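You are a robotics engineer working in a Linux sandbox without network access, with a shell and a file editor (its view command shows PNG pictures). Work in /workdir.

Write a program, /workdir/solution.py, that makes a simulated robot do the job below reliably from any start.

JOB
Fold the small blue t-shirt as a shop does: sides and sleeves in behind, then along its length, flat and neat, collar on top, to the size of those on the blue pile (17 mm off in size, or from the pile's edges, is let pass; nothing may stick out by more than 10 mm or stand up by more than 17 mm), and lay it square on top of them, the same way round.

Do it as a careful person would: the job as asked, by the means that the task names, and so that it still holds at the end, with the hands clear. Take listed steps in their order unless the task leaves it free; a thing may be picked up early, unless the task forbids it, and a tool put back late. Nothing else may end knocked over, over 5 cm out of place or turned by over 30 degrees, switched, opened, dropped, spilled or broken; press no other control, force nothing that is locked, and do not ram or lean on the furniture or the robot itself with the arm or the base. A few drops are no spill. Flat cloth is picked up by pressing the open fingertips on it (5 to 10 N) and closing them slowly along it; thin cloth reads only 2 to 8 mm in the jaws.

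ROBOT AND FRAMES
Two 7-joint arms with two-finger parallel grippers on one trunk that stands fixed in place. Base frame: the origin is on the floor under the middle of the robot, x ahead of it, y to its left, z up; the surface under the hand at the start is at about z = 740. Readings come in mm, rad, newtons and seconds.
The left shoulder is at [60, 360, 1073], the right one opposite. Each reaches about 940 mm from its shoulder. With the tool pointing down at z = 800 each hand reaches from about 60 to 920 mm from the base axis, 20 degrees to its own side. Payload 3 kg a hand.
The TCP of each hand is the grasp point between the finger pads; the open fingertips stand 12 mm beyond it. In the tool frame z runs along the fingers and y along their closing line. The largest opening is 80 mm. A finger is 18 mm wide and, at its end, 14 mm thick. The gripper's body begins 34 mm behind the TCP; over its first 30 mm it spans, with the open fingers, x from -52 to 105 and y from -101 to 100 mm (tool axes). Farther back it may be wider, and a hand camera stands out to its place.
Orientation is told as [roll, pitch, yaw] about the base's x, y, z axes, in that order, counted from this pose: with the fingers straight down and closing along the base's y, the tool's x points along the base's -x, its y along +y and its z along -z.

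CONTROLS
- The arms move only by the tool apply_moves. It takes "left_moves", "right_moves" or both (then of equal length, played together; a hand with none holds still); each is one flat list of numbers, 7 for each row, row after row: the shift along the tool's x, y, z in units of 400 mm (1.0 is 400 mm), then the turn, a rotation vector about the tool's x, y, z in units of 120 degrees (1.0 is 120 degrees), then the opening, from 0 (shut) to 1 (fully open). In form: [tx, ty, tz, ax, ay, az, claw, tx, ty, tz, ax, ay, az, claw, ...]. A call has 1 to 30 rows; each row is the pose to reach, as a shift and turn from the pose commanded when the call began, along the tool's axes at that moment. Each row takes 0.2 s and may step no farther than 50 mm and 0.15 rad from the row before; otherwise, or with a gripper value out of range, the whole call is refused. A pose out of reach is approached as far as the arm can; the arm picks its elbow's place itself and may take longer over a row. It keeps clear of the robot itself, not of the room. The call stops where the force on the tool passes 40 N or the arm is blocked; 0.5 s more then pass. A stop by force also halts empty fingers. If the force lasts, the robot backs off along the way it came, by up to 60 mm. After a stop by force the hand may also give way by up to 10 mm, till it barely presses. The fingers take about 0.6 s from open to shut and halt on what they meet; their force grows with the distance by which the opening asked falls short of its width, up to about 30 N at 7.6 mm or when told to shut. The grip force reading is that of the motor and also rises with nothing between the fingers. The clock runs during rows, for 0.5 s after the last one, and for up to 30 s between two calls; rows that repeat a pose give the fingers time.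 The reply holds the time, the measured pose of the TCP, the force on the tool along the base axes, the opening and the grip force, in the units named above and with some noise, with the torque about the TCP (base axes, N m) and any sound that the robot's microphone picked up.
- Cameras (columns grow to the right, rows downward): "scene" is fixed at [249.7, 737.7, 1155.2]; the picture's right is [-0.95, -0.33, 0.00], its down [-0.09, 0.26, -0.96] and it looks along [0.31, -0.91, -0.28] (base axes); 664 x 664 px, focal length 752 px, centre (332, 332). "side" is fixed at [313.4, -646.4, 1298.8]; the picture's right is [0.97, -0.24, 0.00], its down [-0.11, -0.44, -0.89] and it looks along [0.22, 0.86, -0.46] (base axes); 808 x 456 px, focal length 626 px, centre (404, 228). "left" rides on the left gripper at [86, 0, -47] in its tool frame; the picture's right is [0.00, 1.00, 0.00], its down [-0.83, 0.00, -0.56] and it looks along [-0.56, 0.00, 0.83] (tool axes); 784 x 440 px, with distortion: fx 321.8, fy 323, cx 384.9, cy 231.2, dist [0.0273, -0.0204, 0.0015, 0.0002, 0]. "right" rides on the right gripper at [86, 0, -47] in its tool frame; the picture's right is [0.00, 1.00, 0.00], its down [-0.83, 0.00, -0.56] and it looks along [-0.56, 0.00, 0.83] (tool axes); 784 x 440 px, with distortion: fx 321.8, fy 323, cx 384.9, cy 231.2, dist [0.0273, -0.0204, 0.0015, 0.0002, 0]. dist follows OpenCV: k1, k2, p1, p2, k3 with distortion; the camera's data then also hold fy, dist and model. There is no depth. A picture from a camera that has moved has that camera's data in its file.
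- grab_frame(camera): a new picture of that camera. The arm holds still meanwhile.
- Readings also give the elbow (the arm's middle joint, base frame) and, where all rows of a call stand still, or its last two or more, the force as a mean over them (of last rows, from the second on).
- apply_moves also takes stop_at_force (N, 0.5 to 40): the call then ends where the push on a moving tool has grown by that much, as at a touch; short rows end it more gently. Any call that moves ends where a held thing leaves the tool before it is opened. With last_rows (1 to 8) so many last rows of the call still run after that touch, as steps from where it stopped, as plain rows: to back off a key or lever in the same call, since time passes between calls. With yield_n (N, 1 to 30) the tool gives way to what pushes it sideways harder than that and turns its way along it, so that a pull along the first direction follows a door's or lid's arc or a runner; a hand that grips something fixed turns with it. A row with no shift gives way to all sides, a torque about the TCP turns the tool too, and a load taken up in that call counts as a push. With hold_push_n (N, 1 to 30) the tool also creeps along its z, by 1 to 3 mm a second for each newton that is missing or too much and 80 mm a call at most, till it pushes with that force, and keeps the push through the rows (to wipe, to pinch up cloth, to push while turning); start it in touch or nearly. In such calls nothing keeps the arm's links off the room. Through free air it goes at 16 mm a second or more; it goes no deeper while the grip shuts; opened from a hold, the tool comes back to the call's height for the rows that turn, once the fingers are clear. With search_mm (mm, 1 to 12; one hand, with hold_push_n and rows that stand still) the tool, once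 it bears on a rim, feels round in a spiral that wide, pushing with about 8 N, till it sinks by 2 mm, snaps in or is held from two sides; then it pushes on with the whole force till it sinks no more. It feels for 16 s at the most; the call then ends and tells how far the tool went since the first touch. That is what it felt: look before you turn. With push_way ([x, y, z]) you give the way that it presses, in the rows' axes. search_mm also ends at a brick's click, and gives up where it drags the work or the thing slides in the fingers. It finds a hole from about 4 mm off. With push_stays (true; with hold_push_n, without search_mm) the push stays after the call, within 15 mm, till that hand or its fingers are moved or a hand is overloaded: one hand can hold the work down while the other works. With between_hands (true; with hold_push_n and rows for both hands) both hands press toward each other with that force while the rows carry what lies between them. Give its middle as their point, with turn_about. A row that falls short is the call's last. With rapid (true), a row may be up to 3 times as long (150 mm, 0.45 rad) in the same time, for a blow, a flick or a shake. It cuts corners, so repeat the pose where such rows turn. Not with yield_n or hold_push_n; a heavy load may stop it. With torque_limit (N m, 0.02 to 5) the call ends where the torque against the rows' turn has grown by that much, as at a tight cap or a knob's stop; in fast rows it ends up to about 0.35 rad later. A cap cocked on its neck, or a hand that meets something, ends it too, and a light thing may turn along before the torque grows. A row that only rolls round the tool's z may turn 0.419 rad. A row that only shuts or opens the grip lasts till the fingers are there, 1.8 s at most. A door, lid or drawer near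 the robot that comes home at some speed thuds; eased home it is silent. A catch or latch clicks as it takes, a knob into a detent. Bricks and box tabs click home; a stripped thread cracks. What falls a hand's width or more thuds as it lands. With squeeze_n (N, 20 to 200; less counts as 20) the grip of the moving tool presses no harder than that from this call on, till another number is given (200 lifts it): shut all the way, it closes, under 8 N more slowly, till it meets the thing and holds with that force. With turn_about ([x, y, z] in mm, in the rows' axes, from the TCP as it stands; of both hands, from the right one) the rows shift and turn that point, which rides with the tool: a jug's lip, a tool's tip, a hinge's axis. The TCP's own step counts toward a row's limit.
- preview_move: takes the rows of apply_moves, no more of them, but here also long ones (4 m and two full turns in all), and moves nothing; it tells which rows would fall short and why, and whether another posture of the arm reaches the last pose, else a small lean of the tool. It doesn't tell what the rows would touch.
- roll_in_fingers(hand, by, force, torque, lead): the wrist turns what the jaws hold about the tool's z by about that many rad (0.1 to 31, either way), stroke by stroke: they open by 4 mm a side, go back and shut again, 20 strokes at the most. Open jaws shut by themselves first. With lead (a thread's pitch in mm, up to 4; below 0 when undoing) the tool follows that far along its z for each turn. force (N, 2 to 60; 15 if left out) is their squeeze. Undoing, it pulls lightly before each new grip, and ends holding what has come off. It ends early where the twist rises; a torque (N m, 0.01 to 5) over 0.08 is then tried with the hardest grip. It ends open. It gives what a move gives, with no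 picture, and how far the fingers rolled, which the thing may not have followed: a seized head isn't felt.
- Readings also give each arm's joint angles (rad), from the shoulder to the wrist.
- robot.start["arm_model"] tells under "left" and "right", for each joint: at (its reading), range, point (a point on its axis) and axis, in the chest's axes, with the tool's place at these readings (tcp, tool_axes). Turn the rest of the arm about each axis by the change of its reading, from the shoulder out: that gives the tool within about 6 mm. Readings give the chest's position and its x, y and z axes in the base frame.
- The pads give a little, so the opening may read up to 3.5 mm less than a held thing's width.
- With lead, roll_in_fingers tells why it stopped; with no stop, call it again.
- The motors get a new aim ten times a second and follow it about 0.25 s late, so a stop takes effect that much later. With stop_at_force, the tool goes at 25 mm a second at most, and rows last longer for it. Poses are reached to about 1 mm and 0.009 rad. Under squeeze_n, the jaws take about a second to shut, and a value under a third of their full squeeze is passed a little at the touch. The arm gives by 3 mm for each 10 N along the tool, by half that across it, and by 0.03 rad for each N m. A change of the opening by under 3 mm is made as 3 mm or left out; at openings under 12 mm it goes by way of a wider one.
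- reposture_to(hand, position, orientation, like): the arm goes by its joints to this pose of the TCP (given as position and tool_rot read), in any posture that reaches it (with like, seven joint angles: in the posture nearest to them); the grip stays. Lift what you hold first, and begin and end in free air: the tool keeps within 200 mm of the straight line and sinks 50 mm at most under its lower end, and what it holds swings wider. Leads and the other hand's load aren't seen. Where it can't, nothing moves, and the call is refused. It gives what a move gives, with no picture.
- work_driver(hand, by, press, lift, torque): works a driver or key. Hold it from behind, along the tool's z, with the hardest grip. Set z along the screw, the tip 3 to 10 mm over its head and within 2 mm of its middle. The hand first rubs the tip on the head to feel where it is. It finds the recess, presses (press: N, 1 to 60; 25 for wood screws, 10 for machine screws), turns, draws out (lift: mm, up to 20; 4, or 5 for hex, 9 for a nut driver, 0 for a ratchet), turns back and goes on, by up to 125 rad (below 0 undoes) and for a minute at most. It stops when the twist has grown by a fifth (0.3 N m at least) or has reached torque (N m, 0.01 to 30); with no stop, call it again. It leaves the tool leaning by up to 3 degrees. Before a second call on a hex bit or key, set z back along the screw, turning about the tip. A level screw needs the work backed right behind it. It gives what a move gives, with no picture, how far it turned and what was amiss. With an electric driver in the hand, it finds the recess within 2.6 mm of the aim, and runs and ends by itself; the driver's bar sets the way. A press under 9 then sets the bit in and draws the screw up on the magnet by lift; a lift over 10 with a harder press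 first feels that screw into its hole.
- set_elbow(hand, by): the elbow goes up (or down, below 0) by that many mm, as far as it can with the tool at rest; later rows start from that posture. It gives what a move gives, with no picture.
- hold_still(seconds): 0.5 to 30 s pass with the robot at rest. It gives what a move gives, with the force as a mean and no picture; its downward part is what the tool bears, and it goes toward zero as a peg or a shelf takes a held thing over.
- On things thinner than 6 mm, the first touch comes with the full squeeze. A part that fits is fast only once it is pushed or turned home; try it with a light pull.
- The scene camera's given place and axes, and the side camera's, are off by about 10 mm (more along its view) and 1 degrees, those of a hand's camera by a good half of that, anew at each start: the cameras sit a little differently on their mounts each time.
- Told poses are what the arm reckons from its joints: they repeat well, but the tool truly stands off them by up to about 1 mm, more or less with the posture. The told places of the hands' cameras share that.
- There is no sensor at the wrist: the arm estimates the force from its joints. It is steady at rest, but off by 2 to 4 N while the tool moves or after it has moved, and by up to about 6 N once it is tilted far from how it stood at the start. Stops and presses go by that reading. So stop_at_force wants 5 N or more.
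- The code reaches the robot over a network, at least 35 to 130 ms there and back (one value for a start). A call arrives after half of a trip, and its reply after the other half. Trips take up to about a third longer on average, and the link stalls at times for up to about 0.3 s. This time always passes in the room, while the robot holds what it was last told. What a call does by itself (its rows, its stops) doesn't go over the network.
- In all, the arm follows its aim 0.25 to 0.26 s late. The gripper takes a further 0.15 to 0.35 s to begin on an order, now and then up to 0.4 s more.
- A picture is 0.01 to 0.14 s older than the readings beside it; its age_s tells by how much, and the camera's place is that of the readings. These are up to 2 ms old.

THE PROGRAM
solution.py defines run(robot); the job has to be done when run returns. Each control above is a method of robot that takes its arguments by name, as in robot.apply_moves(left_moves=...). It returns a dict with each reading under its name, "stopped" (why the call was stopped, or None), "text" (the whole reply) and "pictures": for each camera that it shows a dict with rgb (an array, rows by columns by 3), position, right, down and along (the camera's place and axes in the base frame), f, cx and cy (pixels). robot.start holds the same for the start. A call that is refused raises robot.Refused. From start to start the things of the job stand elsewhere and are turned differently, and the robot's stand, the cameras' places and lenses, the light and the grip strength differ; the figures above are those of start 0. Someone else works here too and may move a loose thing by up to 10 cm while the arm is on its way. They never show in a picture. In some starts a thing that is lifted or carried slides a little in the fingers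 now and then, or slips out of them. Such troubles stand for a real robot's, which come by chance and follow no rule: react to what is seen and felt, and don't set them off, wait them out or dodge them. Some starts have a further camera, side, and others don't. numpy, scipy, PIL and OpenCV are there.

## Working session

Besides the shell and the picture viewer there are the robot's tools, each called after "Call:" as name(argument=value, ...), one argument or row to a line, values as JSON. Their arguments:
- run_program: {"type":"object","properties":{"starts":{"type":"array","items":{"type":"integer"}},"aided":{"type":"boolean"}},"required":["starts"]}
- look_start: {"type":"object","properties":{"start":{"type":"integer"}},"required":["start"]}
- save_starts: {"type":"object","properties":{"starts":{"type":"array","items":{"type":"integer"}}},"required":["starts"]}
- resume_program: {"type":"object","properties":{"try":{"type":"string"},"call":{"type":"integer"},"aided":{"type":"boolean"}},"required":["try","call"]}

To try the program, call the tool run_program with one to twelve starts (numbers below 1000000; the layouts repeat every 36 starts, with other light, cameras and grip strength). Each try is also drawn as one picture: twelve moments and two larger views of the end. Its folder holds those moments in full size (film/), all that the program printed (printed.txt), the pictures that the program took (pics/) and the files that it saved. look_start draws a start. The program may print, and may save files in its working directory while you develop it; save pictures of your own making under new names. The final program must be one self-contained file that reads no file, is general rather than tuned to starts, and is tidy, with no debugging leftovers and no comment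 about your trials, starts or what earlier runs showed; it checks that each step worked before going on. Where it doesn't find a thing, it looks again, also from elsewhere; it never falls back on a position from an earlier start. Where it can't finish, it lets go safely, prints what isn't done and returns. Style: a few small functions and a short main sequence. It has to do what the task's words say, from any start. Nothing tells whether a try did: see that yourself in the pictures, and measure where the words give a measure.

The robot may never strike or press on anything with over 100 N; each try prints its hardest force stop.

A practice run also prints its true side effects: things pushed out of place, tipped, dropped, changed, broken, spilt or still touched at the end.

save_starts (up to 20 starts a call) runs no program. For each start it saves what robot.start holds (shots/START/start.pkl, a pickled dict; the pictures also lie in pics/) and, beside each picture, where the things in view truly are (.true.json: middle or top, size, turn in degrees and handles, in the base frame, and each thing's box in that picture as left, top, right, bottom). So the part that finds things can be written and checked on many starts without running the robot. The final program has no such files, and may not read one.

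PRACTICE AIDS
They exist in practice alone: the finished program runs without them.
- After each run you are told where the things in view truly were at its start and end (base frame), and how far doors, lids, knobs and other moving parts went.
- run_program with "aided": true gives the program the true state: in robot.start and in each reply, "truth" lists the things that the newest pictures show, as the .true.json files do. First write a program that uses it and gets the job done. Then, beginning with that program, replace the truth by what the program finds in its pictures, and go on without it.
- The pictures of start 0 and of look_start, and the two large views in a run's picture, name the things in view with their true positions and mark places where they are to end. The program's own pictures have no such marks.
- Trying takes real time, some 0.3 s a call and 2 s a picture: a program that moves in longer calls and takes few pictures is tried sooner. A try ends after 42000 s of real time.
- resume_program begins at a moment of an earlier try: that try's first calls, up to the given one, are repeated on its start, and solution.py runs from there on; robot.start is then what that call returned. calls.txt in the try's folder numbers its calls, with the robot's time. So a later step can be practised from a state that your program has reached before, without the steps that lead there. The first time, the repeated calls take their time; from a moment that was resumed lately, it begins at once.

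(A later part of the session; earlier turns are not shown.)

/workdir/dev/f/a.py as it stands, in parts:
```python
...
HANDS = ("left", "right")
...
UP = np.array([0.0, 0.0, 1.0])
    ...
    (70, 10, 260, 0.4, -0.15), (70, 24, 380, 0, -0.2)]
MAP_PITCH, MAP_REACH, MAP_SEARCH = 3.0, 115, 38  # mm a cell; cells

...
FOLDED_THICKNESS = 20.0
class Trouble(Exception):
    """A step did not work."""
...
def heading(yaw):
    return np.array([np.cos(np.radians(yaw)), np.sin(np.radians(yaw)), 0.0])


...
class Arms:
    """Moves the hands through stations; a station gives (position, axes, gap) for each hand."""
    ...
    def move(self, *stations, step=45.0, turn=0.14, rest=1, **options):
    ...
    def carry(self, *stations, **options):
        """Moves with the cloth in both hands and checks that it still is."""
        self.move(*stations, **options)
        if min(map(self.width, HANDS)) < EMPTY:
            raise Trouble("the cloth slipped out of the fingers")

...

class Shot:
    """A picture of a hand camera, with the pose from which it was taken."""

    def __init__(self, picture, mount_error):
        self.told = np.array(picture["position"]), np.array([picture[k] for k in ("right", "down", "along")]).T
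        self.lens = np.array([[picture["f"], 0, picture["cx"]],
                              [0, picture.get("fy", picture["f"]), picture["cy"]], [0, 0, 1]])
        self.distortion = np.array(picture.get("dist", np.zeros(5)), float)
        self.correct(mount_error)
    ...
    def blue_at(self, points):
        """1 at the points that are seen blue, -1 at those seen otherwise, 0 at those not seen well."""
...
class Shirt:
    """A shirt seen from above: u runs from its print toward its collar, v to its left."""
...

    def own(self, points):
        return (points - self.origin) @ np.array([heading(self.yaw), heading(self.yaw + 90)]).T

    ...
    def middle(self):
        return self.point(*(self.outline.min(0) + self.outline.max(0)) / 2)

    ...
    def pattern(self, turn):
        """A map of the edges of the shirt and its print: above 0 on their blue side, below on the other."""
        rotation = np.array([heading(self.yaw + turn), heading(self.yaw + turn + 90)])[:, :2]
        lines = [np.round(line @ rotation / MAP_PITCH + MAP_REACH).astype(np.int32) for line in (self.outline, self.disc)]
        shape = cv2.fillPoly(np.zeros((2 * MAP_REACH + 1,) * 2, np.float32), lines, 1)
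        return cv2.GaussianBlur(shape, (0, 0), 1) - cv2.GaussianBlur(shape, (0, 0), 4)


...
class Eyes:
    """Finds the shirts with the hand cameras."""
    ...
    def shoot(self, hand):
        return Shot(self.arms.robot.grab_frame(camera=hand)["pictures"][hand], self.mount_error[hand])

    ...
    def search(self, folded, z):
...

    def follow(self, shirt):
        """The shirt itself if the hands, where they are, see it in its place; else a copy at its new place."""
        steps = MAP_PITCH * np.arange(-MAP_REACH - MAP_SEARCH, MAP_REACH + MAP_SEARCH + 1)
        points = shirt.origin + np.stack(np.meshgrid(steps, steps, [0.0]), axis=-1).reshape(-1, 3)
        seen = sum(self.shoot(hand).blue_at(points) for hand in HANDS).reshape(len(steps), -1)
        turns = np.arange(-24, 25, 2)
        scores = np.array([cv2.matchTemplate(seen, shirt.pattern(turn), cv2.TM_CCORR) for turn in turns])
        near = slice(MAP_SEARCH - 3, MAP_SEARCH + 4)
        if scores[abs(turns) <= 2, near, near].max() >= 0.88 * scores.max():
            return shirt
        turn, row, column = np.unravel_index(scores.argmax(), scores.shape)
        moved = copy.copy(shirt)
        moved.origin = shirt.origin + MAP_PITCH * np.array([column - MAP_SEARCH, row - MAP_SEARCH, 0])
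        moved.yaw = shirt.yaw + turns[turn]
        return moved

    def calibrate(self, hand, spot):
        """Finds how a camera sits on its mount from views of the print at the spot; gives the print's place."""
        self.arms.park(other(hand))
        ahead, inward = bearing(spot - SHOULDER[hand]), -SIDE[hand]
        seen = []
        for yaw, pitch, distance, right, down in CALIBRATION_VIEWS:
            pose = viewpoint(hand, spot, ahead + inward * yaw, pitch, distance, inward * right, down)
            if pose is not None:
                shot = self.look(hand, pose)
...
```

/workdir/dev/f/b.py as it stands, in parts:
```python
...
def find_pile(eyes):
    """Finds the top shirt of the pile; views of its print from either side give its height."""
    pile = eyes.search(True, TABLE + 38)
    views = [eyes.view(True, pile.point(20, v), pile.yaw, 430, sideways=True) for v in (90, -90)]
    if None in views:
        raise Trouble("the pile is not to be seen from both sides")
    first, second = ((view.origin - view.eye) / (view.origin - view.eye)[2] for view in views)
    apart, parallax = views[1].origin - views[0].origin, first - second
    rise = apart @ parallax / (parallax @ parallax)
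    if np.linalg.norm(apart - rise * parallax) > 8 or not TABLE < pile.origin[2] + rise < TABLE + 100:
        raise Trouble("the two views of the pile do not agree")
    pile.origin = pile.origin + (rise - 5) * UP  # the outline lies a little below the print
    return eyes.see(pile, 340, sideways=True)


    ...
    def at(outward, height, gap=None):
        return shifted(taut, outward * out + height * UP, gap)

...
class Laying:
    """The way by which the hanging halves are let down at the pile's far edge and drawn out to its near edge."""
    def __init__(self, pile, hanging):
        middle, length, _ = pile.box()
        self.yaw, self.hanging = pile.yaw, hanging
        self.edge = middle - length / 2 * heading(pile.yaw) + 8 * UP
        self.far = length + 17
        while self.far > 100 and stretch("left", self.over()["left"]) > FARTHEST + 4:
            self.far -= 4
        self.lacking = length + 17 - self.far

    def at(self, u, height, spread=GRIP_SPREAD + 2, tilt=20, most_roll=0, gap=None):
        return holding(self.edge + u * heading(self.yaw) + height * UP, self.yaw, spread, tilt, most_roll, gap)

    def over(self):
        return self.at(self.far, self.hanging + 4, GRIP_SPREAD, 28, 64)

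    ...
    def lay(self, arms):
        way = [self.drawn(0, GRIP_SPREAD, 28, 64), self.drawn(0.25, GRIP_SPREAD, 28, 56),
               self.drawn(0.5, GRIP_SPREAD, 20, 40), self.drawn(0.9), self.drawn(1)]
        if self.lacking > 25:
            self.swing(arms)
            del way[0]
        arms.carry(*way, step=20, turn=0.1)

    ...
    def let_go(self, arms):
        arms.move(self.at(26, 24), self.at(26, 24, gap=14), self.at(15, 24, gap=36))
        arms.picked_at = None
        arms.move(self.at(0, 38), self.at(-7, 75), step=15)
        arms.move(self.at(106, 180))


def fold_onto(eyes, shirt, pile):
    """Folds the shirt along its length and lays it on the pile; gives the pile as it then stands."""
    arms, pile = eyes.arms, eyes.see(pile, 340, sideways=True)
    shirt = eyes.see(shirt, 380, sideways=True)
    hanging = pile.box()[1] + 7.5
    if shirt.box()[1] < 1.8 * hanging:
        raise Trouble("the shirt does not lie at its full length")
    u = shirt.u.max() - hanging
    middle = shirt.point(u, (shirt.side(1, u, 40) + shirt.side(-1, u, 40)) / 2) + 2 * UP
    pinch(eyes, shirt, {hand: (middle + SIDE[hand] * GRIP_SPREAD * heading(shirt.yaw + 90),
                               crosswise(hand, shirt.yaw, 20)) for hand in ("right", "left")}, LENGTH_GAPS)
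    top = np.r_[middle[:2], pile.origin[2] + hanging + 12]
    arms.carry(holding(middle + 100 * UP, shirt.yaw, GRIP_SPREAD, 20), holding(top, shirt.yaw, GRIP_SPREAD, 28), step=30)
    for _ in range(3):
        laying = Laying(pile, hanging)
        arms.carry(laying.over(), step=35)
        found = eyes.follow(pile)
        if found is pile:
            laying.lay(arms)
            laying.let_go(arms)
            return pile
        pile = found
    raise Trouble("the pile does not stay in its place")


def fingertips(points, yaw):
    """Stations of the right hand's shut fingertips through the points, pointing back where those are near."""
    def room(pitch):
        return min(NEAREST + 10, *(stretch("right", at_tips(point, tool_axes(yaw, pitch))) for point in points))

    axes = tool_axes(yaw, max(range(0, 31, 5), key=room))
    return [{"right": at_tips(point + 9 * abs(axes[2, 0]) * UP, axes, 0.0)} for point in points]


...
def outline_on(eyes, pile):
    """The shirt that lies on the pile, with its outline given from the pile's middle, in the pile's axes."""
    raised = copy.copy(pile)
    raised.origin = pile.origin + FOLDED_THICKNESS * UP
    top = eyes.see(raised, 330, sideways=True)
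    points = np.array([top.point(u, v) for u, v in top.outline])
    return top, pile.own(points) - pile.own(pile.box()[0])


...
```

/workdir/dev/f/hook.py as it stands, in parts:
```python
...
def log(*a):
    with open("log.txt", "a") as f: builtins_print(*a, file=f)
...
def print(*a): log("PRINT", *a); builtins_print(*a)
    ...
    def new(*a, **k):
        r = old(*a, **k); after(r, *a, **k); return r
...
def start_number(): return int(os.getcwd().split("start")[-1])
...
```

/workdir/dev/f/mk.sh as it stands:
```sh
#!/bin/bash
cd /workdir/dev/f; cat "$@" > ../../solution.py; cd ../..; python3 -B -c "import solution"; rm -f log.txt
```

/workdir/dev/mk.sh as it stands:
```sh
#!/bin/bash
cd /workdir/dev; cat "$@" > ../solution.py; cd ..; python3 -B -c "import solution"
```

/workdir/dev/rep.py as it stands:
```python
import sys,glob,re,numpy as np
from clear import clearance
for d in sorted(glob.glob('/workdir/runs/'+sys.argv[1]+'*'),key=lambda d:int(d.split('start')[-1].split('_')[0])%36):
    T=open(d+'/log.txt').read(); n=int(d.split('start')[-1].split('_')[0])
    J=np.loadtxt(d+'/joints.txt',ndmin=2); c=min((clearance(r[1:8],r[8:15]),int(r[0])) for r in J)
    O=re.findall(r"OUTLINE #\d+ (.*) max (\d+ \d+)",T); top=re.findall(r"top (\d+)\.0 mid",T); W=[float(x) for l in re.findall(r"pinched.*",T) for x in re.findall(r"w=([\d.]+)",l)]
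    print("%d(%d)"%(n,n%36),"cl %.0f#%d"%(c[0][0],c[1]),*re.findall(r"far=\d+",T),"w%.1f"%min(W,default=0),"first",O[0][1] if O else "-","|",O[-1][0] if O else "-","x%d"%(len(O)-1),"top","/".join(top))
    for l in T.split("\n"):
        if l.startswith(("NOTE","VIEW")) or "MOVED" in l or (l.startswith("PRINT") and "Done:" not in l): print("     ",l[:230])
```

```bash
cd /workdir; python3 - <<'E'
from PIL import Image
import glob,json
W=Image.new('RGB',(1568,880))
for i,x in enumerate(['129_left','130_right']):
    W.paste(Image.open(f'runs/027_start698/pics/{x}.png'),(784*i,0))
f=sorted(glob.glob('runs/027_start684/pics/*.png'))
import re
T=open('runs/027_start684/log.txt').read(); print(re.findall("FOLLOW.*",T)); print([x[-14:] for x in f[-16:]])
L=[x for x in f if 'left' in x][-1]; i=f.index(L)
W.paste(Image.open(f[i]),(0,440)); W.paste(Image.open(f[i+1]),(784,440))
W.save('dev/m.png')
E
```

```text
['FOLLOW #59 same best 544 here 544 else 387 at -3 0 0', 'FOLLOW #80 same best 544 here 544 else 421 at -3 0 0', 'FOLLOW #104 same best 491 here 491 else 427 at 6 0 0', 'FOLLOW #111 same best 511 here 511 else 294 at 0 0 0']
['s/098_left.png', '/099_right.png', '/112_right.png', '/116_right.png', 's/121_left.png', 's/127_left.png', '/128_right.png', 's/136_left.png', '/137_right.png', '/154_right.png', '/157_right.png', '/160_right.png', '/162_right.png', '/165_right.png', '/167_right.png', '/169_right.png']
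```

View /workdir/dev/m.png

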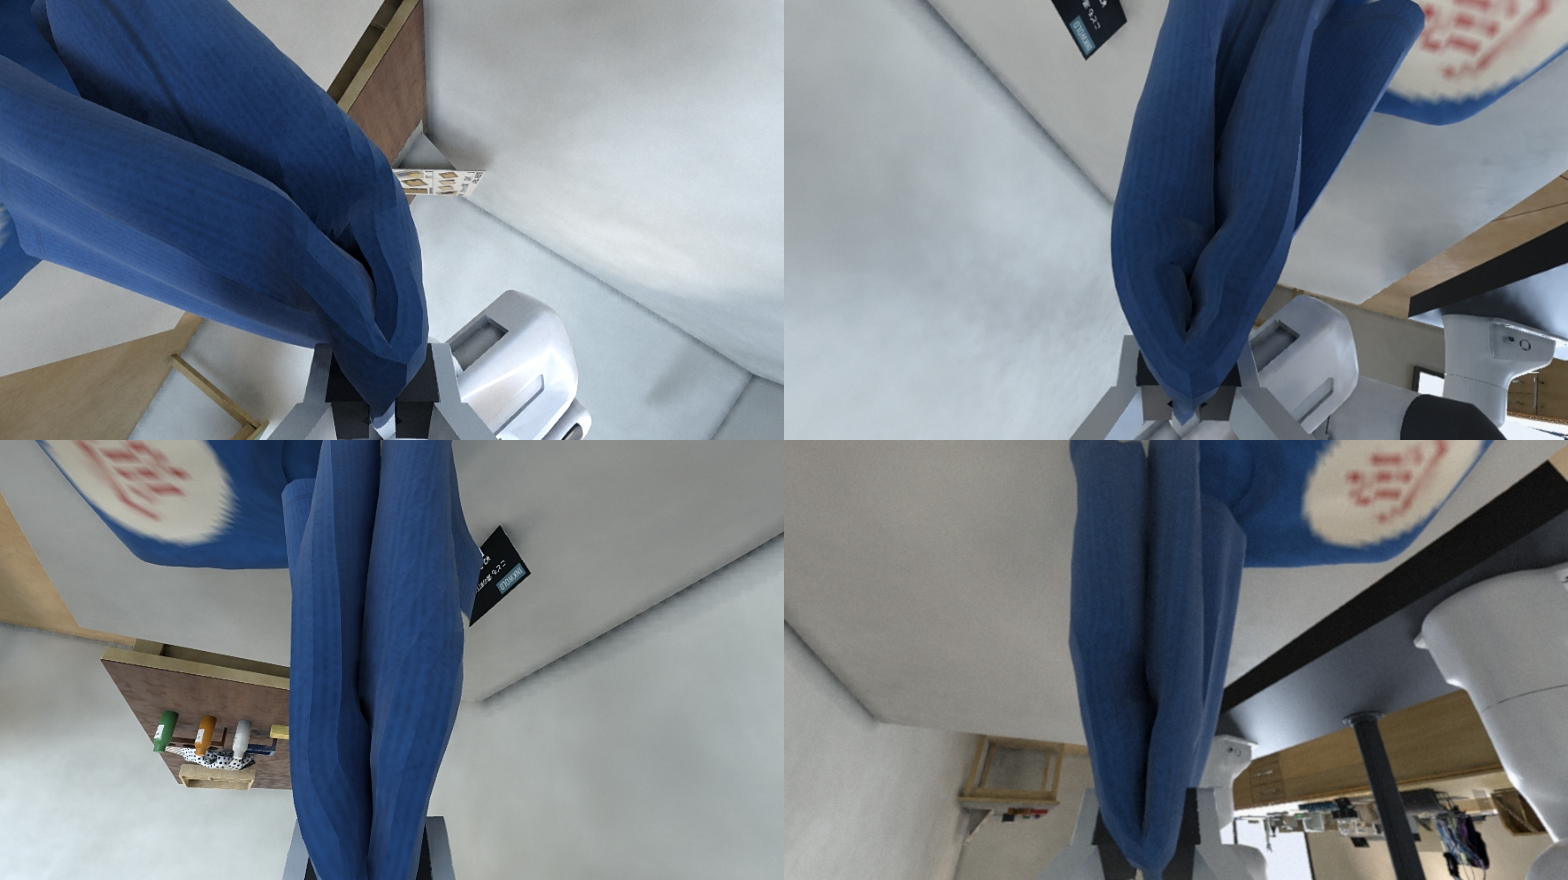

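```bash
cd /workdir/dev; cat > fol2.py <<'E'
import sys,glob,re,json,pickle,copy,numpy as np,cv2
from PIL import Image
sys.path.insert(0,'f')
exec(open('f/a.py').read())
def load(x,err):
    p=json.load(open(x[:-3]+'json')); p['rgb']=np.array(Image.open(x).convert('RGB')); return Shot(p,err)
ref=None
for d in sorted(glob.glob('/workdir/runs/02[1247]*')):
    T=open(d+'/log.txt').read()
    try: D,err=pickle.load(open(d+'/pile.pkl','rb'))
    except Exception:
        if '698' not in d: continue
        D,_=pickle.load(open('/workdir/runs/024_start662/pile.pkl','rb'))
        err={h:np.array(eval(re.search(r"calib %s (\[.*?\])"%h,T).group(1))) for h in HANDS}
    pile=Shirt.__new__(Shirt); pile.__dict__.update(D)
    f=sorted(glob.glob(d+'/pics/*.png')); pairs=[(a,b) for a,b in zip(f,f[1:]) if 'left' in a and 'right' in b and int(b[-13:-10])-int(a[-12:-9])==1]
    pairs=[p for p in pairs if json.load(open(p[0][:-3]+'json'))['position'][1]<-100 and json.load(open(p[0][:-3]+'json'))['position'][2]>950]
    if not pairs: continue
    shots=[load(x,err[h]) for x,h in zip(pairs[0],HANDS)]
    steps = MAP_PITCH * np.arange(-MAP_REACH - MAP_SEARCH, MAP_REACH + MAP_SEARCH + 1)
    points = pile.origin + np.stack(np.meshgrid(steps, steps, [0.0]), axis=-1).reshape(-1, 3)
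    B=np.array([s.blue_at(points) for s in shots]).reshape(2,len(steps),-1)
    out=[]
    turns=np.arange(-24,25,2); pats=[pile.pattern(t) for t in turns]
    r=np.hypot(*np.mgrid[-MAP_SEARCH:MAP_SEARCH+1,-MAP_SEARCH:MAP_SEARCH+1])
    for seen in (B.sum(0), np.where(B.min(0)<0,-1,B.max(0)).astype(np.float32)):
        sc=np.array([cv2.matchTemplate(seen,p,cv2.TM_CCORR) for p in pats])
        here=sc[abs(turns)<=2][:,r<=3.5].max(); els=sc[:,(r>7)&(r<=36)].max(); out.append("here %4.0f else %4.0f %.2f"%(here,els,els/here))
    print(d[-12:],re.findall(r"far=\d+",T),*out,sep=" | ")
E
python3 fol2.py
```

```text
021_start541 | ['far=234'] | here  347 else  205 0.59 | here  340 else  199 0.59
021_start543 | ['far=235'] | here  387 else  269 0.69 | here  387 else  269 0.69
021_start544 | ['far=236'] | here  447 else  267 0.60 | here  447 else  267 0.60
021_start546 | ['far=233'] | here  547 else  312 0.57 | here  492 else  298 0.61
021_start549 | ['far=222'] | here  212 else  160 0.76 | here  212 else  160 0.76
021_start550 | ['far=235'] | here  517 else  276 0.53 | here  482 else  263 0.55
021_start551 | ['far=235'] | here  513 else  300 0.58 | here  480 else  291 0.61
021_start552 | ['far=235'] | here  394 else  236 0.60 | here  394 else  236 0.60
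021_start554 | ['far=171'] | here  239 else  159 0.66 | here  234 else  154 0.66
021_start556 | ['far=232'] | here  516 else  304 0.59 | here  471 else  292 0.62
021_start557 | ['far=236'] | here  532 else  291 0.55 | here  495 else  284 0.57
021_start559 | ['far=222'] | here  150 else   98 0.66 | here  150 else   98 0.66
022_start576 | ['far=236'] | here  411 else  285 0.69 | here  381 else  272 0.72
022_start578 | ['far=235'] | here  542 else  307 0.57 | here  502 else  296 0.59
022_start581 | ['far=234'] | here  548 else  334 0.61 | here  503 else  322 0.64
022_start583 | ['far=236'] | here  365 else  237 0.65 | here  361 else  232 0.64
022_start584 | ['far=236'] | here  403 else  252 0.63 | here  393 else  253 0.64
022_start585 | ['far=216'] | here  179 else  130 0.72 | here  179 else  130 0.72
022_start586 | ['far=234'] | here  520 else  282 0.54 | here  467 else  270 0.58
022_start587 | ['far=234'] | here  496 else  281 0.57 | here  453 else  269 0.59
022_start589 | ['far=234'] | here  519 else  299 0.58 | here  463 else  288 0.62
022_start590 | ['far=174'] | here  314 else  156 0.50 | here  306 else  156 0.51
022_start591 | ['far=235'] | here  436 else  236 0.54 | here  436 else  236 0.54
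022_start594 | ['far=233'] | here  381 else  253 0.67 | here  381 else  253 0.67
024_start648 | ['far=235'] | here  494 else  298 0.60 | here  450 else  287 0.64
024_start649 | ['far=236'] | here  312 else  205 0.66 | here  308 else  202 0.66
024_start651 | ['far=236'] | here  358 else  248 0.69 | here  358 else  248 0.69
024_start652 | ['far=236'] | here  444 else  268 0.60 | here  443 else  268 0.61
024_start654 | ['far=235'] | here  542 else  318 0.59 | here  488 else  300 0.62
024_start656 | ['far=236'] | here  414 else  287 0.69 | here  404 else  288 0.71
024_start660 | ['far=236'] | here  372 else  256 0.69 | here  372 else  256 0.69
024_start662 | ['far=176'] | here  280 else  152 0.54 | here  275 else  147 0.54
024_start664 | ['far=234'] | here  540 else  319 0.59 | here  473 else  303 0.64
024_start665 | ['far=236'] | here  513 else  304 0.59 | here  470 else  297 0.63
024_start666 | ['far=236'] | here  398 else  251 0.63 | here  398 else  251 0.63
027_start684 | ['far=235'] | here  511 else  302 0.59 | here  464 else  294 0.63
027_start685 | ['far=235'] | here  325 else  203 0.62 | here  322 else  200 0.62
027_start687 | ['far=235'] | here  414 else  249 0.60 | here  414 else  249 0.60
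027_start689 | ['far=236'] | here  513 else  276 0.54 | here  464 else  267 0.58
027_start690 | ['far=236'] | here  430 else  272 0.63 | here  406 else  239 0.59
027_start691 | ['far=234'] | here  441 else  257 0.58 | here  440 else  257 0.58
027_start692 | ['far=235'] | here  392 else  231 0.59 | here  388 else  232 0.60
027_start693 | ['far=214'] | here  200 else  138 0.69 | here  200 else  138 0.69
027_start696 | ['far=235'] | here  422 else  275 0.65 | here  422 else  275 0.65
027_start698 | [] | here  176 else  128 0.73 | here  174 else  125 0.72
027_start701 | ['far=234'] | here  532 else  299 0.56 | here  481 else  286 0.60
027_start702 | ['far=235'] | here  365 else  221 0.61 | here  365 else  221 0.61
```

```bash
cd /workdir/dev/f; python3 - <<'E'
a=open('a.py').read()
old=a[a.index('    def follow(self, shirt):'):a.index('    def calibrate(self')]
new='''    def follow(self, shirt):
        """The shirt itself if the hands, where they are, see it in its place; else a copy at its new place."""
        points, shifts = shirt.origin + grid(MAP_REACH + MAP_SEARCH), grid(MAP_SEARCH)
        seen = sum(self.shoot(hand).blue_at(points.reshape(-1, 3)) for hand in HANDS).reshape(points.shape[:2])
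        turns, distances = np.arange(-24, 25, 2), np.linalg.norm(shifts, axis=2)
        scores = np.array([cv2.matchTemplate(seen, shirt.pattern(turn), cv2.TM_CCORR) for turn in turns])
        scores[:, distances > MAP_PITCH * MAP_SEARCH] = 0
        if scores[abs(turns) <= 2][:, distances < 11].max() >= 0.88 * scores.max():
            return shirt
        turn, row, column = np.unravel_index(scores.argmax(), scores.shape)
        return shirt.moved(shifts[row, column], turns[turn])

'''
a=a.replace(old,new)
a=a.replace('''class Shot:''','''def grid(reach):
    """Level shifts to the cells of a square map that reaches so many cells from its middle."""
    steps = MAP_PITCH * np.arange(-reach, reach + 1)
    return np.dstack(np.meshgrid(steps, steps, [0.0]))


class Shot:''')
a=a.replace('''    def own(self, points):''','''    def moved(self, shift, turn=0):
        twin = copy.copy(self)
        twin.origin, twin.yaw = self.origin + shift, self.yaw + turn
        return twin

    def own(self, points):''')
a=a.replace("3.0, 115, 38  #","3.0, 115, 36  #")
open('a.py','w').write(a)

b=open('b.py').read()
b=b.replace('''    pile.origin = pile.origin + (rise - 5) * UP  # the outline lies a little below the print
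    return eyes.see(pile, 340, sideways=True)
''','''    return eyes.see(pile.moved((rise - 5) * UP), 340, sideways=True)  # the outline lies a little below the print
''')
b=b.replace('''    raised = copy.copy(pile)
    raised.origin = pile.origin + FOLDED_THICKNESS * UP
    top = eyes.see(raised, 330, sideways=True)
''','''    top = eyes.see(pile.moved(FOLDED_THICKNESS * UP), 330, sideways=True)
''')
old=b[b.index('    for _ in range(3):\n        laying = Laying'):b.index('def fingertips')]
new='''    pile = carry_over(eyes, pile, hanging)
    laying = Laying(pile, hanging)
    laying.lay(arms)
    laying.let_go(arms)
    return pile


'''
b=b.replace(old,new)
b=b.replace('''def fold_onto(''','''def carry_over(eyes, pile, hanging):
    """Carries the hanging shirt over the pile, which it follows where two looks agree that it was moved."""
    laying = Laying(pile, hanging)
    eyes.arms.carry(laying.over(), step=35)
    found = eyes.follow(pile)
    if found is not pile:
        eyes.arms.carry(laying.over(-70), step=25)
        if eyes.follow(found) is found:
            pile = found
        eyes.arms.carry(Laying(pile, hanging).over(), step=25, rest=4)
    return pile


def fold_onto(''')
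b=b.replace('''    def over(self):
        return self.at(self.far, self.hanging''','''    def over(self, beyond=0):
        return self.at(self.far + beyond, self.hanging''')
b=b.replace("self.edge = middle - length / 2 * heading(pile.yaw) + 8 * UP","self.edge = middle - (length / 2 - 2.5) * heading(pile.yaw) + 8 * UP")
open('b.py','w').write(b)
E
cat > t_move.py <<'E'


# wrong priors, to exercise the recovery paths
N = start_number()
_carry_over = carry_over
def carry_over(eyes, pile, hanging):
    shift, turn = [((60, 50, 0), 8), ((-50, 60, 0), -10), ((20, -30, 0), 0), ((-70, 30, 0), 5), ((0, 90, 0), 0), ((14, 14, 0), 0)][N % 6]
    found = _carry_over(eyes, pile.moved(np.array(shift, float), turn), hanging)
    log("PRINT prior off", shift, turn, "left", (found.origin - pile.origin).round(1), round(found.yaw - pile.yaw, 1))
    return found
_fold_side = fold_side; ONCE = set()
_see = Eyes.see
def see(self, shirt, *a, **k):
    r = _see(self, shirt, *a, **k); caller = sys._getframe(1).f_code.co_name
    key = caller, r.folded
    if caller in ("fold_side", "fold_onto") and not r.folded and key not in ONCE:
        ONCE.add(key); shift = np.array([(40, 30, 0), (-25, 0, 0), (0, -20, 0)][N % 3], float); log("PRINT shirt prior off", shift); return r.moved(shift)
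    return r
Eyes.see = see
E
./mk.sh a.py b.py hook.py t_move.py; python3 -c "
exec(open('a.py').read()); g=grid(2); print(g.shape,g[0,1],g[1,0])"
```

```text
(5, 5, 3) [-3. -6.  0.] [-6. -3.  0.]Traceback (most recent call last):
  File "<string>", line 1, in <module>
    import solution
  File "/workdir/solution.py", line 812, in <module>
    N = start_number()
  File "/workdir/solution.py", line 802, in start_number
    def start_number(): return int(os.getcwd().split("start")[-1])
                               ~~~^^^^^^^^^^^^^^^^^^^^^^^^^^^^^^^^
ValueError: invalid literal for int() with base 10: '/workdir'
```

```bash
cd /workdir/dev/f; cat > t_move.py <<'E'


# faults put in on purpose, to exercise the recovery paths
def case(): return (start_number() - 720) % 36
_carry_over = carry_over
def carry_over(eyes, pile, hanging):
    if case() > 5: return _carry_over(eyes, pile, hanging)
    shift, turn = [((60, 50, 0), 8), ((-50, -60, 0), -10), ((20, -30, 0), 0), ((70, -30, 0), 5), ((0, 90, 0), 0), ((14, 14, 0), 0)][case()]
    found = _carry_over(eyes, pile.moved(np.array(shift, float), turn), hanging)
    log("PRINT prior off", shift, turn, "left", (found.origin - pile.origin).round(1), round(found.yaw - pile.yaw, 1))
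    return found
ONCE = set()
_see = Eyes.see
def see(self, shirt, *a, **k):
    r = _see(self, shirt, *a, **k); caller = sys._getframe(1).f_code.co_name
    if case() < 6 and caller in ("fold_side", "fold_onto") and not r.folded and caller not in ONCE:
        ONCE.add(caller); shift = np.array([(40, 30, 0), (-25, 0, 0), (0, -20, 0)][case() % 3], float); log("PRINT shirt prior off", shift); return r.moved(shift)
    return r
Eyes.see = see
_carry = Arms.carry; COUNT = [0]
def carry(self, *s, **k):
    _carry(self, *s, **k); COUNT[0] += 1
    at, hand = {6: (1, None), 7: (4, None), 8: (7, None), 9: (2, "left"), 10: (5, "right"), 11: (8, "left")}.get(case(), (0, None))
    if COUNT[0] == at:
        log("PRINT fault at", at, hand)
        if hand: self.move({hand: (None, None, 25.0)}, rest=3); self.move({hand: (None, None, 0.0)}, rest=3)
        raise Trouble("the cloth slipped out of the fingers")
Arms.carry = carry
E
./mk.sh a.py b.py hook.py t_move.py
```

```text
(no output)
```

Call:
run_program(
  starts=[720,721,722,723,724,725,726,727,728,729,730,731],
  aided=true,
)

```text
start 720: the program ran to its end; ended at 351 s after 175 calls; force stops 0; side effects: none; picture: runs/028_start720/film.png
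truly, at the start (base frame, mm): small blue t-shirt middle [561.0, 7.0, 742.0], its own corners (two of the hem, then the upper outer ends) [[288.0, 90.0, 742.0], [395.0, -225.0, 742.0], [751.0, -195.0, 743.0], [588.0, 283.0, 743.0]], the middle of its top edge [753.0, 73.0, 742.0], 100% lying open; folded blue t-shirt middle [423.0, -412.0, 771.0], turned -66.0 degrees; folded blue t-shirt middle [430.0, -405.0, 750.0], turned -69.0 degrees; price card middle [682.0, -420.0, 769.0], turned -90.0 degrees; card holder middle [684.0, -420.0, 760.0], turned -90.0 degrees
truly, at the end (base frame, mm): small blue t-shirt middle [412.0, -419.0, 793.0], its own corners (two of the hem, then the upper outer ends) [[489.0, -368.0, 788.0], [546.0, -438.0, 790.0], [433.0, -373.0, 801.0], [443.0, -404.0, 796.0]], the middle of its top edge [513.0, -371.0, 783.0], 28% lying open; price card middle [682.0, -420.0, 769.0], turned -90.0 degrees; card holder middle [684.0, -420.0, 760.0], turned -90.0 degrees; folded blue t-shirt middle [423.0, -412.0, 771.0], turned -66.0 degrees; folded blue t-shirt middle [430.0, -405.0, 750.0], turned -69.0 degrees
fold_side: the shirt was moved
fold_onto: the shirt was moved
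Done: the shirt lies folded on the pile.

start 721: the program ran to its end; ended at 380 s after 190 calls; force stops 0; side effects: none; picture: runs/028_start721/film.png
truly, at the start (base frame, mm): small blue t-shirt middle [524.0, 143.0, 742.0], its own corners (two of the hem, then the upper outer ends) [[298.0, 317.0, 742.0], [287.0, -16.0, 742.0], [630.0, -113.0, 743.0], [647.0, 391.0, 743.0]], the middle of its top edge [727.0, 136.0, 742.0], 100% lying open; price card middle [682.0, -320.0, 769.0], turned -90.0 degrees; card holder middle [684.0, -320.0, 760.0], turned -90.0 degrees; folded blue t-shirt middle [473.0, -349.0, 771.0], turned -120.0 degrees; folded blue t-shirt middle [482.0, -346.0, 750.0], turned -122.0 degrees
truly, at the end (base frame, mm): small blue t-shirt middle [411.0, -404.0, 782.0], its own corners (two of the hem, then the upper outer ends) [[499.0, -439.0, 789.0], [447.0, -479.0, 758.0], [471.0, -401.0, 800.0], [421.0, -441.0, 774.0]], the middle of its top edge [509.0, -472.0, 782.0], 26% lying open; price card middle [682.0, -320.0, 769.0], turned -90.0 degrees; folded blue t-shirt middle [473.0, -349.0, 771.0], turned -120.0 degrees; card holder middle [684.0, -320.0, 760.0], turned -90.0 degrees; folded blue t-shirt middle [482.0, -346.0, 750.0], turned -122.0 degrees
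fold_side: the shirt was moved
fold_onto: the shirt was moved
Not done: the shirt does not lie neatly folded on the pile, as the shirt does not lie square on the pile (an edge is 89 mm off).

start 722: the program ran to its end; ended at 307 s after 169 calls; force stops 0; side effects: none; picture: runs/028_start722/film.png
truly, at the start (base frame, mm): small blue t-shirt middle [537.0, -17.0, 742.0], its own corners (two of the hem, then the upper outer ends) [[302.0, 144.0, 742.0], [310.0, -189.0, 742.0], [658.0, -266.0, 743.0], [646.0, 238.0, 743.0]], the middle of its top edge [740.0, -12.0, 742.0], 100% lying open; folded blue t-shirt middle [478.0, -381.0, 771.0], turned -70.0 degrees; price card middle [682.0, -420.0, 769.0], turned -90.0 degrees; folded blue t-shirt middle [487.0, -371.0, 750.0], turned -73.0 degrees; card holder middle [684.0, -420.0, 760.0], turned -90.0 degrees
truly, at the end (base frame, mm): small blue t-shirt middle [471.0, -382.0, 794.0], its own corners (two of the hem, then the upper outer ends) [[556.0, -322.0, 786.0], [548.0, -387.0, 791.0], [487.0, -312.0, 803.0], [499.0, -400.0, 789.0]], the middle of its top edge [580.0, -341.0, 783.0], 27% lying open; price card middle [682.0, -420.0, 769.0], turned -90.0 degrees; card holder middle [684.0, -420.0, 760.0], turned -90.0 degrees; folded blue t-shirt middle [478.0, -381.0, 771.0], turned -70.0 degrees; folded blue t-shirt middle [487.0, -371.0, 750.0], turned -73.0 degrees
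fold_side: the shirt was moved
fold_onto: the shirt was moved
Done: the shirt lies folded on the pile.

start 723: the program ran to its end; ended at 365 s after 181 calls; force stops 0; side effects: none; picture: runs/028_start723/film.png
truly, at the start (base frame, mm): small blue t-shirt middle [521.0, 35.0, 742.0], its own corners (two of the hem, then the upper outer ends) [[293.0, 206.0, 742.0], [286.0, -127.0, 742.0], [631.0, -220.0, 743.0], [641.0, 285.0, 743.0]], the middle of its top edge [724.0, 31.0, 742.0], 100% lying open; price card middle [682.0, -370.0, 769.0], turned -90.0 degrees; card holder middle [684.0, -370.0, 760.0], turned -90.0 degrees; folded blue t-shirt middle [412.0, -348.0, 771.0], turned -110.0 degrees; folded blue t-shirt middle [421.0, -345.0, 750.0], turned -112.0 degrees
truly, at the end (base frame, mm): small blue t-shirt middle [403.0, -350.0, 794.0], its own corners (two of the hem, then the upper outer ends) [[474.0, -361.0, 787.0], [477.0, -434.0, 792.0], [473.0, -345.0, 802.0], [435.0, -378.0, 787.0]], the middle of its top edge [506.0, -391.0, 783.0], 27% lying open; price card middle [682.0, -370.0, 769.0], turned -90.0 degrees; card holder middle [684.0, -370.0, 760.0], turned -90.0 degrees; folded blue t-shirt middle [412.0, -348.0, 771.0], turned -110.0 degrees; folded blue t-shirt middle [421.0, -345.0, 750.0], turned -112.0 degrees
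fold_side: the shirt was moved
fold_onto: the shirt was moved
Done: the shirt lies folded on the pile.

start 724: the program ran to its end; ended at 329 s after 168 calls; force stops 0; side effects: none; picture: runs/028_start724/film.png
truly, at the start (base frame, mm): small blue t-shirt middle [560.0, 6.0, 742.0], its own corners (two of the hem, then the upper outer ends) [[312.0, 146.0, 742.0], [348.0, -185.0, 742.0], [702.0, -233.0, 743.0], [645.0, 268.0, 743.0]], the middle of its top edge [762.0, 28.0, 742.0], 100% lying open; folded blue t-shirt middle [496.0, -422.0, 771.0], turned -82.0 degrees; folded blue t-shirt middle [508.0, -411.0, 750.0], turned -85.0 degrees; price card middle [682.0, -420.0, 769.0], turned -90.0 degrees; card holder middle [684.0, -420.0, 760.0], turned -90.0 degrees
truly, at the end (base frame, mm): small blue t-shirt middle [486.0, -422.0, 794.0], its own corners (two of the hem, then the upper outer ends) [[577.0, -392.0, 791.0], [574.0, -422.0, 799.0], [520.0, -375.0, 795.0], [529.0, -408.0, 797.0]], the middle of its top edge [597.0, -405.0, 784.0], 27% lying open; price card middle [682.0, -420.0, 769.0], turned -90.0 degrees; folded blue t-shirt middle [496.0, -422.0, 771.0], turned -82.0 degrees; card holder middle [684.0, -420.0, 760.0], turned -90.0 degrees; folded blue t-shirt middle [508.0, -411.0, 750.0], turned -85.0 degrees
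fold_side: the shirt was moved
fold_onto: the shirt was moved
Done: the shirt lies folded on the pile.

start 725: the program ran to its end; ended at 331 s after 170 calls; force stops 0; side effects: none; picture: runs/028_start725/film.png
truly, at the start (base frame, mm): small blue t-shirt middle [540.0, 3.0, 742.0], its own corners (two of the hem, then the upper outer ends) [[292.0, 143.0, 742.0], [328.0, -188.0, 742.0], [681.0, -235.0, 743.0], [627.0, 266.0, 743.0]], the middle of its top edge [742.0, 25.0, 742.0], 100% lying open; folded blue t-shirt middle [454.0, -376.0, 771.0], turned -81.0 degrees; folded blue t-shirt middle [465.0, -364.0, 750.0], turned -83.0 degrees; price card middle [682.0, -420.0, 769.0], turned -90.0 degrees; card holder middle [684.0, -420.0, 760.0], turned -90.0 degrees
truly, at the end (base frame, mm): small blue t-shirt middle [448.0, -373.0, 794.0], its own corners (two of the hem, then the upper outer ends) [[529.0, -337.0, 787.0], [533.0, -395.0, 788.0], [476.0, -312.0, 801.0], [496.0, -380.0, 787.0]], the middle of its top edge [562.0, -356.0, 783.0], 28% lying open; price card middle [682.0, -420.0, 769.0], turned -90.0 degrees; card holder middle [684.0, -420.0, 760.0], turned -90.0 degrees; folded blue t-shirt middle [454.0, -376.0, 771.0], turned -81.0 degrees; folded blue t-shirt middle [465.0, -364.0, 750.0], turned -83.0 degrees
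fold_side: the shirt was moved
fold_onto: the shirt was moved
Done: the shirt lies folded on the pile.

start 726: the program ran to its end; ended at 345 s after 168 calls; force stops 0; side effects: none; picture: runs/028_start726/film.png
truly, at the start (base frame, mm): small blue t-shirt middle [515.0, -31.0, 742.0], its own corners (two of the hem, then the upper outer ends) [[276.0, 125.0, 742.0], [291.0, -207.0, 742.0], [641.0, -277.0, 743.0], [618.0, 227.0, 743.0]], the middle of its top edge [718.0, -21.0, 742.0], 100% lying open; folded blue t-shirt middle [386.0, -425.0, 771.0], turned -87.0 degrees; folded blue t-shirt middle [397.0, -419.0, 750.0], turned -89.0 degrees; price card middle [682.0, -420.0, 769.0], turned -90.0 degrees; card holder middle [684.0, -420.0, 760.0], turned -90.0 degrees
truly, at the end (base frame, mm): small blue t-shirt middle [380.0, -430.0, 794.0], its own corners (two of the hem, then the upper outer ends) [[466.0, -325.0, 781.0], [471.0, -457.0, 792.0], [446.0, -395.0, 791.0], [426.0, -429.0, 787.0]], the middle of its top edge [491.0, -442.0, 783.0], 28% lying open; price card middle [682.0, -420.0, 769.0], turned -90.0 degrees; card holder middle [684.0, -420.0, 760.0], turned -90.0 degrees; folded blue t-shirt middle [385.0, -429.0, 771.0], turned -89.0 degrees; folded blue t-shirt middle [395.0, -424.0, 750.0], turned -91.0 degrees
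fold_side: the cloth slipped out of the fingers
Done: the shirt lies folded on the pile.

start 727: the program ran to its end; ended at 150 s after 109 calls; force stops 0; side effects: none; picture: runs/028_start727/film.png
truly, at the start (base frame, mm): small blue t-shirt middle [539.0, 54.0, 742.0], its own corners (two of the hem, then the upper outer ends) [[285.0, 184.0, 742.0], [335.0, -145.0, 742.0], [690.0, -178.0, 743.0], [615.0, 321.0, 743.0]], the middle of its top edge [740.0, 85.0, 742.0], 100% lying open; price card middle [682.0, -420.0, 769.0], turned -90.0 degrees; card holder middle [684.0, -420.0, 760.0], turned -90.0 degrees; folded blue t-shirt middle [390.0, -429.0, 771.0], turned -93.0 degrees; folded blue t-shirt middle [400.0, -429.0, 750.0], turned -96.0 degrees
truly, at the end (base frame, mm): small blue t-shirt middle [539.0, 54.0, 742.0], its own corners (two of the hem, then the upper outer ends) [[285.0, 184.0, 742.0], [335.0, -145.0, 742.0], [690.0, -178.0, 743.0], [615.0, 321.0, 743.0]], the middle of its top edge [740.0, 85.0, 742.0], 100% lying open; price card middle [682.0, -420.0, 769.0], turned -90.0 degrees; card holder middle [684.0, -420.0, 760.0], turned -90.0 degrees; folded blue t-shirt middle [390.0, -429.0, 771.0], turned -93.0 degrees; folded blue t-shirt middle [400.0, -429.0, 750.0], turned -96.0 degrees
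find_shirt: the views of the shirt's print do not agree
find_shirt: the views of the shirt's print do not agree
find_shirt: the views of the shirt's print do not agree
Not done: the shirt does not lie neatly folded on the pile, as the views of the shirt's print do not agree.

start 728: the program ran to its end; ended at 317 s after 159 calls; force stops 0; side effects: none; picture: runs/028_start728/film.png
truly, at the start (base frame, mm): small blue t-shirt middle [525.0, 53.0, 742.0], its own corners (two of the hem, then the upper outer ends) [[292.0, 218.0, 742.0], [295.0, -115.0, 742.0], [642.0, -198.0, 743.0], [638.0, 307.0, 743.0]], the middle of its top edge [728.0, 55.0, 742.0], 100% lying open; folded blue t-shirt middle [472.0, -475.0, 771.0], turned -75.0 degrees; price card middle [682.0, -420.0, 769.0], turned -90.0 degrees; folded blue t-shirt middle [482.0, -463.0, 750.0], turned -77.0 degrees; card holder middle [684.0, -420.0, 760.0], turned -90.0 degrees
truly, at the end (base frame, mm): small blue t-shirt middle [453.0, -478.0, 794.0], its own corners (two of the hem, then the upper outer ends) [[516.0, -437.0, 786.0], [526.0, -490.0, 790.0], [497.0, -417.0, 800.0], [506.0, -476.0, 783.0]], the middle of its top edge [574.0, -446.0, 783.0], 29% lying open; price card middle [682.0, -420.0, 769.0], turned -90.0 degrees; folded blue t-shirt middle [472.0, -475.0, 771.0], turned -75.0 degrees; card holder middle [684.0, -420.0, 760.0], turned -90.0 degrees; folded blue t-shirt middle [482.0, -463.0, 750.0], turned -77.0 degrees
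fold_onto: the cloth slipped out of the fingers
Done: the shirt lies folded on the pile.

start 729: the program ran to its end; ended at 130 s after 77 calls; force stops 0; side effects: none; picture: runs/028_start729/film.png
truly, at the start (base frame, mm): small blue t-shirt middle [593.0, -65.0, 742.0], its own corners (two of the hem, then the upper outer ends) [[338.0, 62.0, 742.0], [391.0, -266.0, 742.0], [745.0, -294.0, 742.0], [666.0, 202.0, 742.0]], the middle of its top edge [793.0, -33.0, 742.0], 100% lying open; folded blue t-shirt middle [494.0, -484.0, 771.0], turned -80.0 degrees; folded blue t-shirt middle [505.0, -473.0, 750.0], turned -83.0 degrees; price card middle [732.0, -470.0, 769.0], turned -90.0 degrees; card holder middle [734.0, -470.0, 760.0], turned -90.0 degrees
truly, at the end (base frame, mm): small blue t-shirt middle [654.0, -52.0, 750.0], its own corners (two of the hem, then the upper outer ends) [[461.0, -120.0, 742.0], [470.0, -219.0, 742.0], [827.0, -176.0, 741.0], [745.0, 41.0, 741.0]], the middle of its top edge [786.0, 75.0, 742.0], 53% lying open; folded blue t-shirt middle [494.0, -484.0, 771.0], turned -80.0 degrees; price card middle [732.0, -470.0, 769.0], turned -90.0 degrees; folded blue t-shirt middle [505.0, -473.0, 750.0], turned -83.0 degrees; card holder middle [734.0, -470.0, 760.0], turned -90.0 degrees
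fold_side: the cloth slipped out of the fingers
fold_side: a side of the shirt lies neither open nor folded
fold_side: a side of the shirt lies neither open nor folded
Not done: the shirt does not lie neatly folded on the pile, as a side of the shirt lies neither open nor folded.

start 730: the program ran to its end; ended at 217 s after 130 calls; force stops 0; side effects: none; picture: runs/028_start730/film.png
truly, at the start (base frame, mm): small blue t-shirt middle [538.0, 20.0, 742.0], its own corners (two of the hem, then the upper outer ends) [[267.0, 111.0, 742.0], [366.0, -208.0, 742.0], [722.0, -187.0, 743.0], [573.0, 295.0, 743.0]], the middle of its top edge [732.0, 80.0, 742.0], 100% lying open; price card middle [682.0, -420.0, 769.0], turned -90.0 degrees; folded blue t-shirt middle [407.0, -341.0, 771.0], turned -87.0 degrees; card holder middle [684.0, -420.0, 760.0], turned -90.0 degrees; folded blue t-shirt middle [418.0, -335.0, 750.0], turned -90.0 degrees
truly, at the end (base frame, mm): small blue t-shirt middle [580.0, 54.0, 754.0], its own corners (two of the hem, then the upper outer ends) [[346.0, 48.0, 742.0], [381.0, 93.0, 749.0], [708.0, 12.0, 745.0], [688.0, -24.0, 741.0]], the middle of its top edge [724.0, 12.0, 748.0], 33% lying open; price card middle [682.0, -420.0, 769.0], turned -90.0 degrees; card holder middle [684.0, -420.0, 760.0], turned -90.0 degrees; folded blue t-shirt middle [407.0, -341.0, 771.0], turned -87.0 degrees; folded blue t-shirt middle [418.0, -335.0, 750.0], turned -90.0 degrees
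fold_side: the cloth slipped out of the fingers
fold_side: the spread shirt is not to be seen
fold_side: the spread shirt is not to be seen
Not done: the shirt does not lie neatly folded on the pile, as the spread shirt is not to be seen.

start 731: the program ran to its end; ended at 222 s after 126 calls; force stops 0; side effects: none; picture: runs/028_start731/film.png
truly, at the start (base frame, mm): small blue t-shirt middle [546.0, 100.0, 742.0], its own corners (two of the hem, then the upper outer ends) [[283.0, 211.0, 742.0], [357.0, -114.0, 742.0], [714.0, -120.0, 743.0], [601.0, 372.0, 743.0]], the middle of its top edge [744.0, 146.0, 742.0], 100% lying open; folded blue t-shirt middle [427.0, -350.0, 771.0], turned -92.0 degrees; folded blue t-shirt middle [437.0, -350.0, 750.0], turned -95.0 degrees
truly, at the end (base frame, mm): small blue t-shirt middle [541.0, 123.0, 767.0], its own corners (two of the hem, then the upper outer ends) [[506.0, 133.0, 741.0], [532.0, 73.0, 741.0], [534.0, 150.0, 741.0], [556.0, 180.0, 741.0]], the middle of its top edge [536.0, 90.0, 742.0], 18% lying open; price card middle [682.0, -320.0, 769.0], turned -90.0 degrees; card holder middle [684.0, -320.0, 760.0], turned -90.0 degrees; folded blue t-shirt middle [427.0, -350.0, 771.0], turned -92.0 degrees; folded blue t-shirt middle [437.0, -350.0, 750.0], turned -95.0 degrees
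fold_onto: the cloth slipped out of the fingers
fold_onto: the shirt does not lie at its full length
fold_onto: the shirt does not lie at its full length
Not done: the shirt does not lie neatly folded on the pile, as the shirt does not lie at its full length.
```

```bash
cd /workdir/dev; python3 rep.py 028 2>&1 | grep -v "VIEW" | cut -c1-170
```

```text
720(0) cl 44#145 far=235 w3.1 first 91 104 | L 90 91 90 91 85 R 91 93 95 93 97 near -114 far 114 x2 top 29/33/33
      PRINT shirt prior off [40. 30.  0.]
      FOLLOW #59 MOVED best 484 here 80 else 484 at -39 -30 0
      PRINT fold_side: the shirt was moved
      PRINT shirt prior off [40. 30.  0.]
      FOLLOW #116 MOVED best 569 here 352 else 569 at -42 -30 0
      PRINT fold_onto: the shirt was moved
      FOLLOW #138 MOVED best 655 here 91 else 655 at -60 -51 -8
      PRINT prior off (60, 50, 0) 8 left [ 0. -1.  0.] 0.0
721(1) cl 36#131 far=222 w4.0 first 179 73 | L 147 157 168 177 168 R 70 71 73 72 65 near -116 far 113 x2 top 25/31/33
      PRINT shirt prior off [-25.   0.   0.]
      FOLLOW #57 MOVED best 628 here 246 else 628 at 24 0 0
      PRINT fold_side: the shirt was moved
      PRINT shirt prior off [-25.   0.   0.]
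      FOLLOW #113 MOVED best 530 here 433 else 530 at 30 -3 -2
      PRINT fold_onto: the shirt was moved
      FOLLOW #135 MOVED best 297 here -2 else 297 at 51 63 0
      FOLLOW #138 MOVED best 287 here 202 else 195 at 0 0 16
      PRINT prior off (-50, -60, 0) -10 left [-50. -60.   0.] -10.0
      PRINT Not done: the shirt does not lie neatly folded on the pile, as the shirt does not lie square on the pile (an edge is 89 mm off).
722(2) cl 55#144 far=235 w4.2 first 91 90 | L 89 88 90 91 88 R 87 88 90 90 89 near -114 far 117 x1 top 30/30
      PRINT shirt prior off [  0. -20.   0.]
      FOLLOW #59 MOVED best 572 here 484 else 572 at 0 21 0
      PRINT fold_side: the shirt was moved
      PRINT shirt prior off [  0. -20.   0.]
      FOLLOW #115 MOVED best 472 here 415 else 430 at 6 15 0
      PRINT fold_onto: the shirt was moved
      FOLLOW #137 MOVED best 600 here 83 else 600 at -18 30 0
      PRINT prior off (20, -30, 0) 0 left [2. 0. 0.] 0.0
723(3) cl 56#136 far=235 w3.2 first 88 115 | L 88 83 84 85 80 R 85 93 97 99 94 near -115 far 115 x2 top 31/35/36
      PRINT shirt prior off [40. 30.  0.]
      FOLLOW #61 MOVED best 493 here 16 else 493 at -39 -33 0
      PRINT fold_side: the shirt was moved
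      PRINT shirt prior off [40. 30.  0.]
      FOLLOW #118 MOVED best 456 here 17 else 456 at -39 -30 0
      PRINT fold_onto: the shirt was moved
      FOLLOW #140 MOVED best 365 here 178 else 365 at -69 30 -4
      PRINT prior off (70, -30, 0) 5 left [1. 0. 0.] 1.0
724(4) cl 44#143 far=234 w3.7 first 94 93 | L 87 87 90 94 94 R 90 90 92 91 87 near -114 far 114 x1 top 31/31
      PRINT shirt prior off [-25.   0.   0.]
      FOLLOW #57 MOVED best 583 here 283 else 583 at 21 3 0
      PRINT fold_side: the shirt was moved
      PRINT shirt prior off [-25.   0.   0.]
      FOLLOW #114 MOVED best 556 here 481 else 556 at 30 0 0
      PRINT fold_onto: the shirt was moved
      FOLLOW #136 MOVED best 571 here 3 else 571 at 0 -90 0
      PRINT prior off (0, 90, 0) 0 left [0. 0. 0.] 0.0
725(5) cl 36#134 far=236 w3.7 first 96 94 | L 96 93 93 96 94 R 86 87 88 94 93 near -110 far 123 x1 top 31/31
      PRINT shirt prior off [  0. -20.   0.]
      FOLLOW #59 MOVED best 630 here 527 else 630 at -3 18 0
      PRINT fold_side: the shirt was moved
      PRINT shirt prior off [  0. -20.   0.]
      FOLLOW #116 MOVED best 497 here 310 else 497 at 6 21 0
      PRINT fold_onto: the shirt was moved
      FOLLOW #138 MOVED best 469 here 338 else 443 at -15 -15 0
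      PRINT prior off (14, 14, 0) 0 left [-1. -1.  0.] 0.0
726(6) cl 61#131 far=236 w3.8 first 105 112 | L 88 89 92 94 97 R 91 97 101 100 96 near -116 far 122 x2 top 28/32/37
      PRINT fault at 1 None
      PRINT fold_side: the cloth slipped out of the fingers
727(7) cl 61#53 w0.0 first - | - x-1 top 
      PRINT find_shirt: the views of the shirt's print do not agree
      PRINT find_shirt: the views of the shirt's print do not agree
      PRINT find_shirt: the views of the shirt's print do not agree
      PRINT Not done: the shirt does not lie neatly folded on the pile, as the views of the shirt's print do not agree.
728(8) cl 48#126 far=234 w4.2 first 93 92 | L 90 88 91 93 93 R 85 89 91 92 92 near -126 far 117 x1 top 31/31
      PRINT fault at 7 None
      PRINT fold_onto: the cloth slipped out of the fingers
729(9) cl 71#62 w4.8 first - | - x-1 top 
      PRINT fault at 2 left
      PRINT fold_side: the cloth slipped out of the fingers
      PRINT fold_side: a side of the shirt lies neither open nor folded
      PRINT fold_side: a side of the shirt lies neither open nor folded
      PRINT Not done: the shirt does not lie neatly folded on the pile, as a side of the shirt lies neither open nor folded.
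730(10) cl 85#17 w4.0 first - | - x-1 top 
      PRINT fault at 5 right
      PRINT fold_side: the cloth slipped out of the fingers
      PRINT fold_side: the spread shirt is not to be seen
      PRINT fold_side: the spread shirt is not to be seen
      PRINT Not done: the shirt does not lie neatly folded on the pile, as the spread shirt is not to be seen.
731(11) cl 40#109 w3.9 first - | - x-1 top 
      PRINT fault at 8 left
      PRINT fold_onto: the cloth slipped out of the fingers
      PRINT fold_onto: the shirt does not lie at its full length
      PRINT fold_onto: the shirt does not lie at its full length
      PRINT Not done: the shirt does not lie neatly folded on the pile, as the shirt does not lie at its full length.
```

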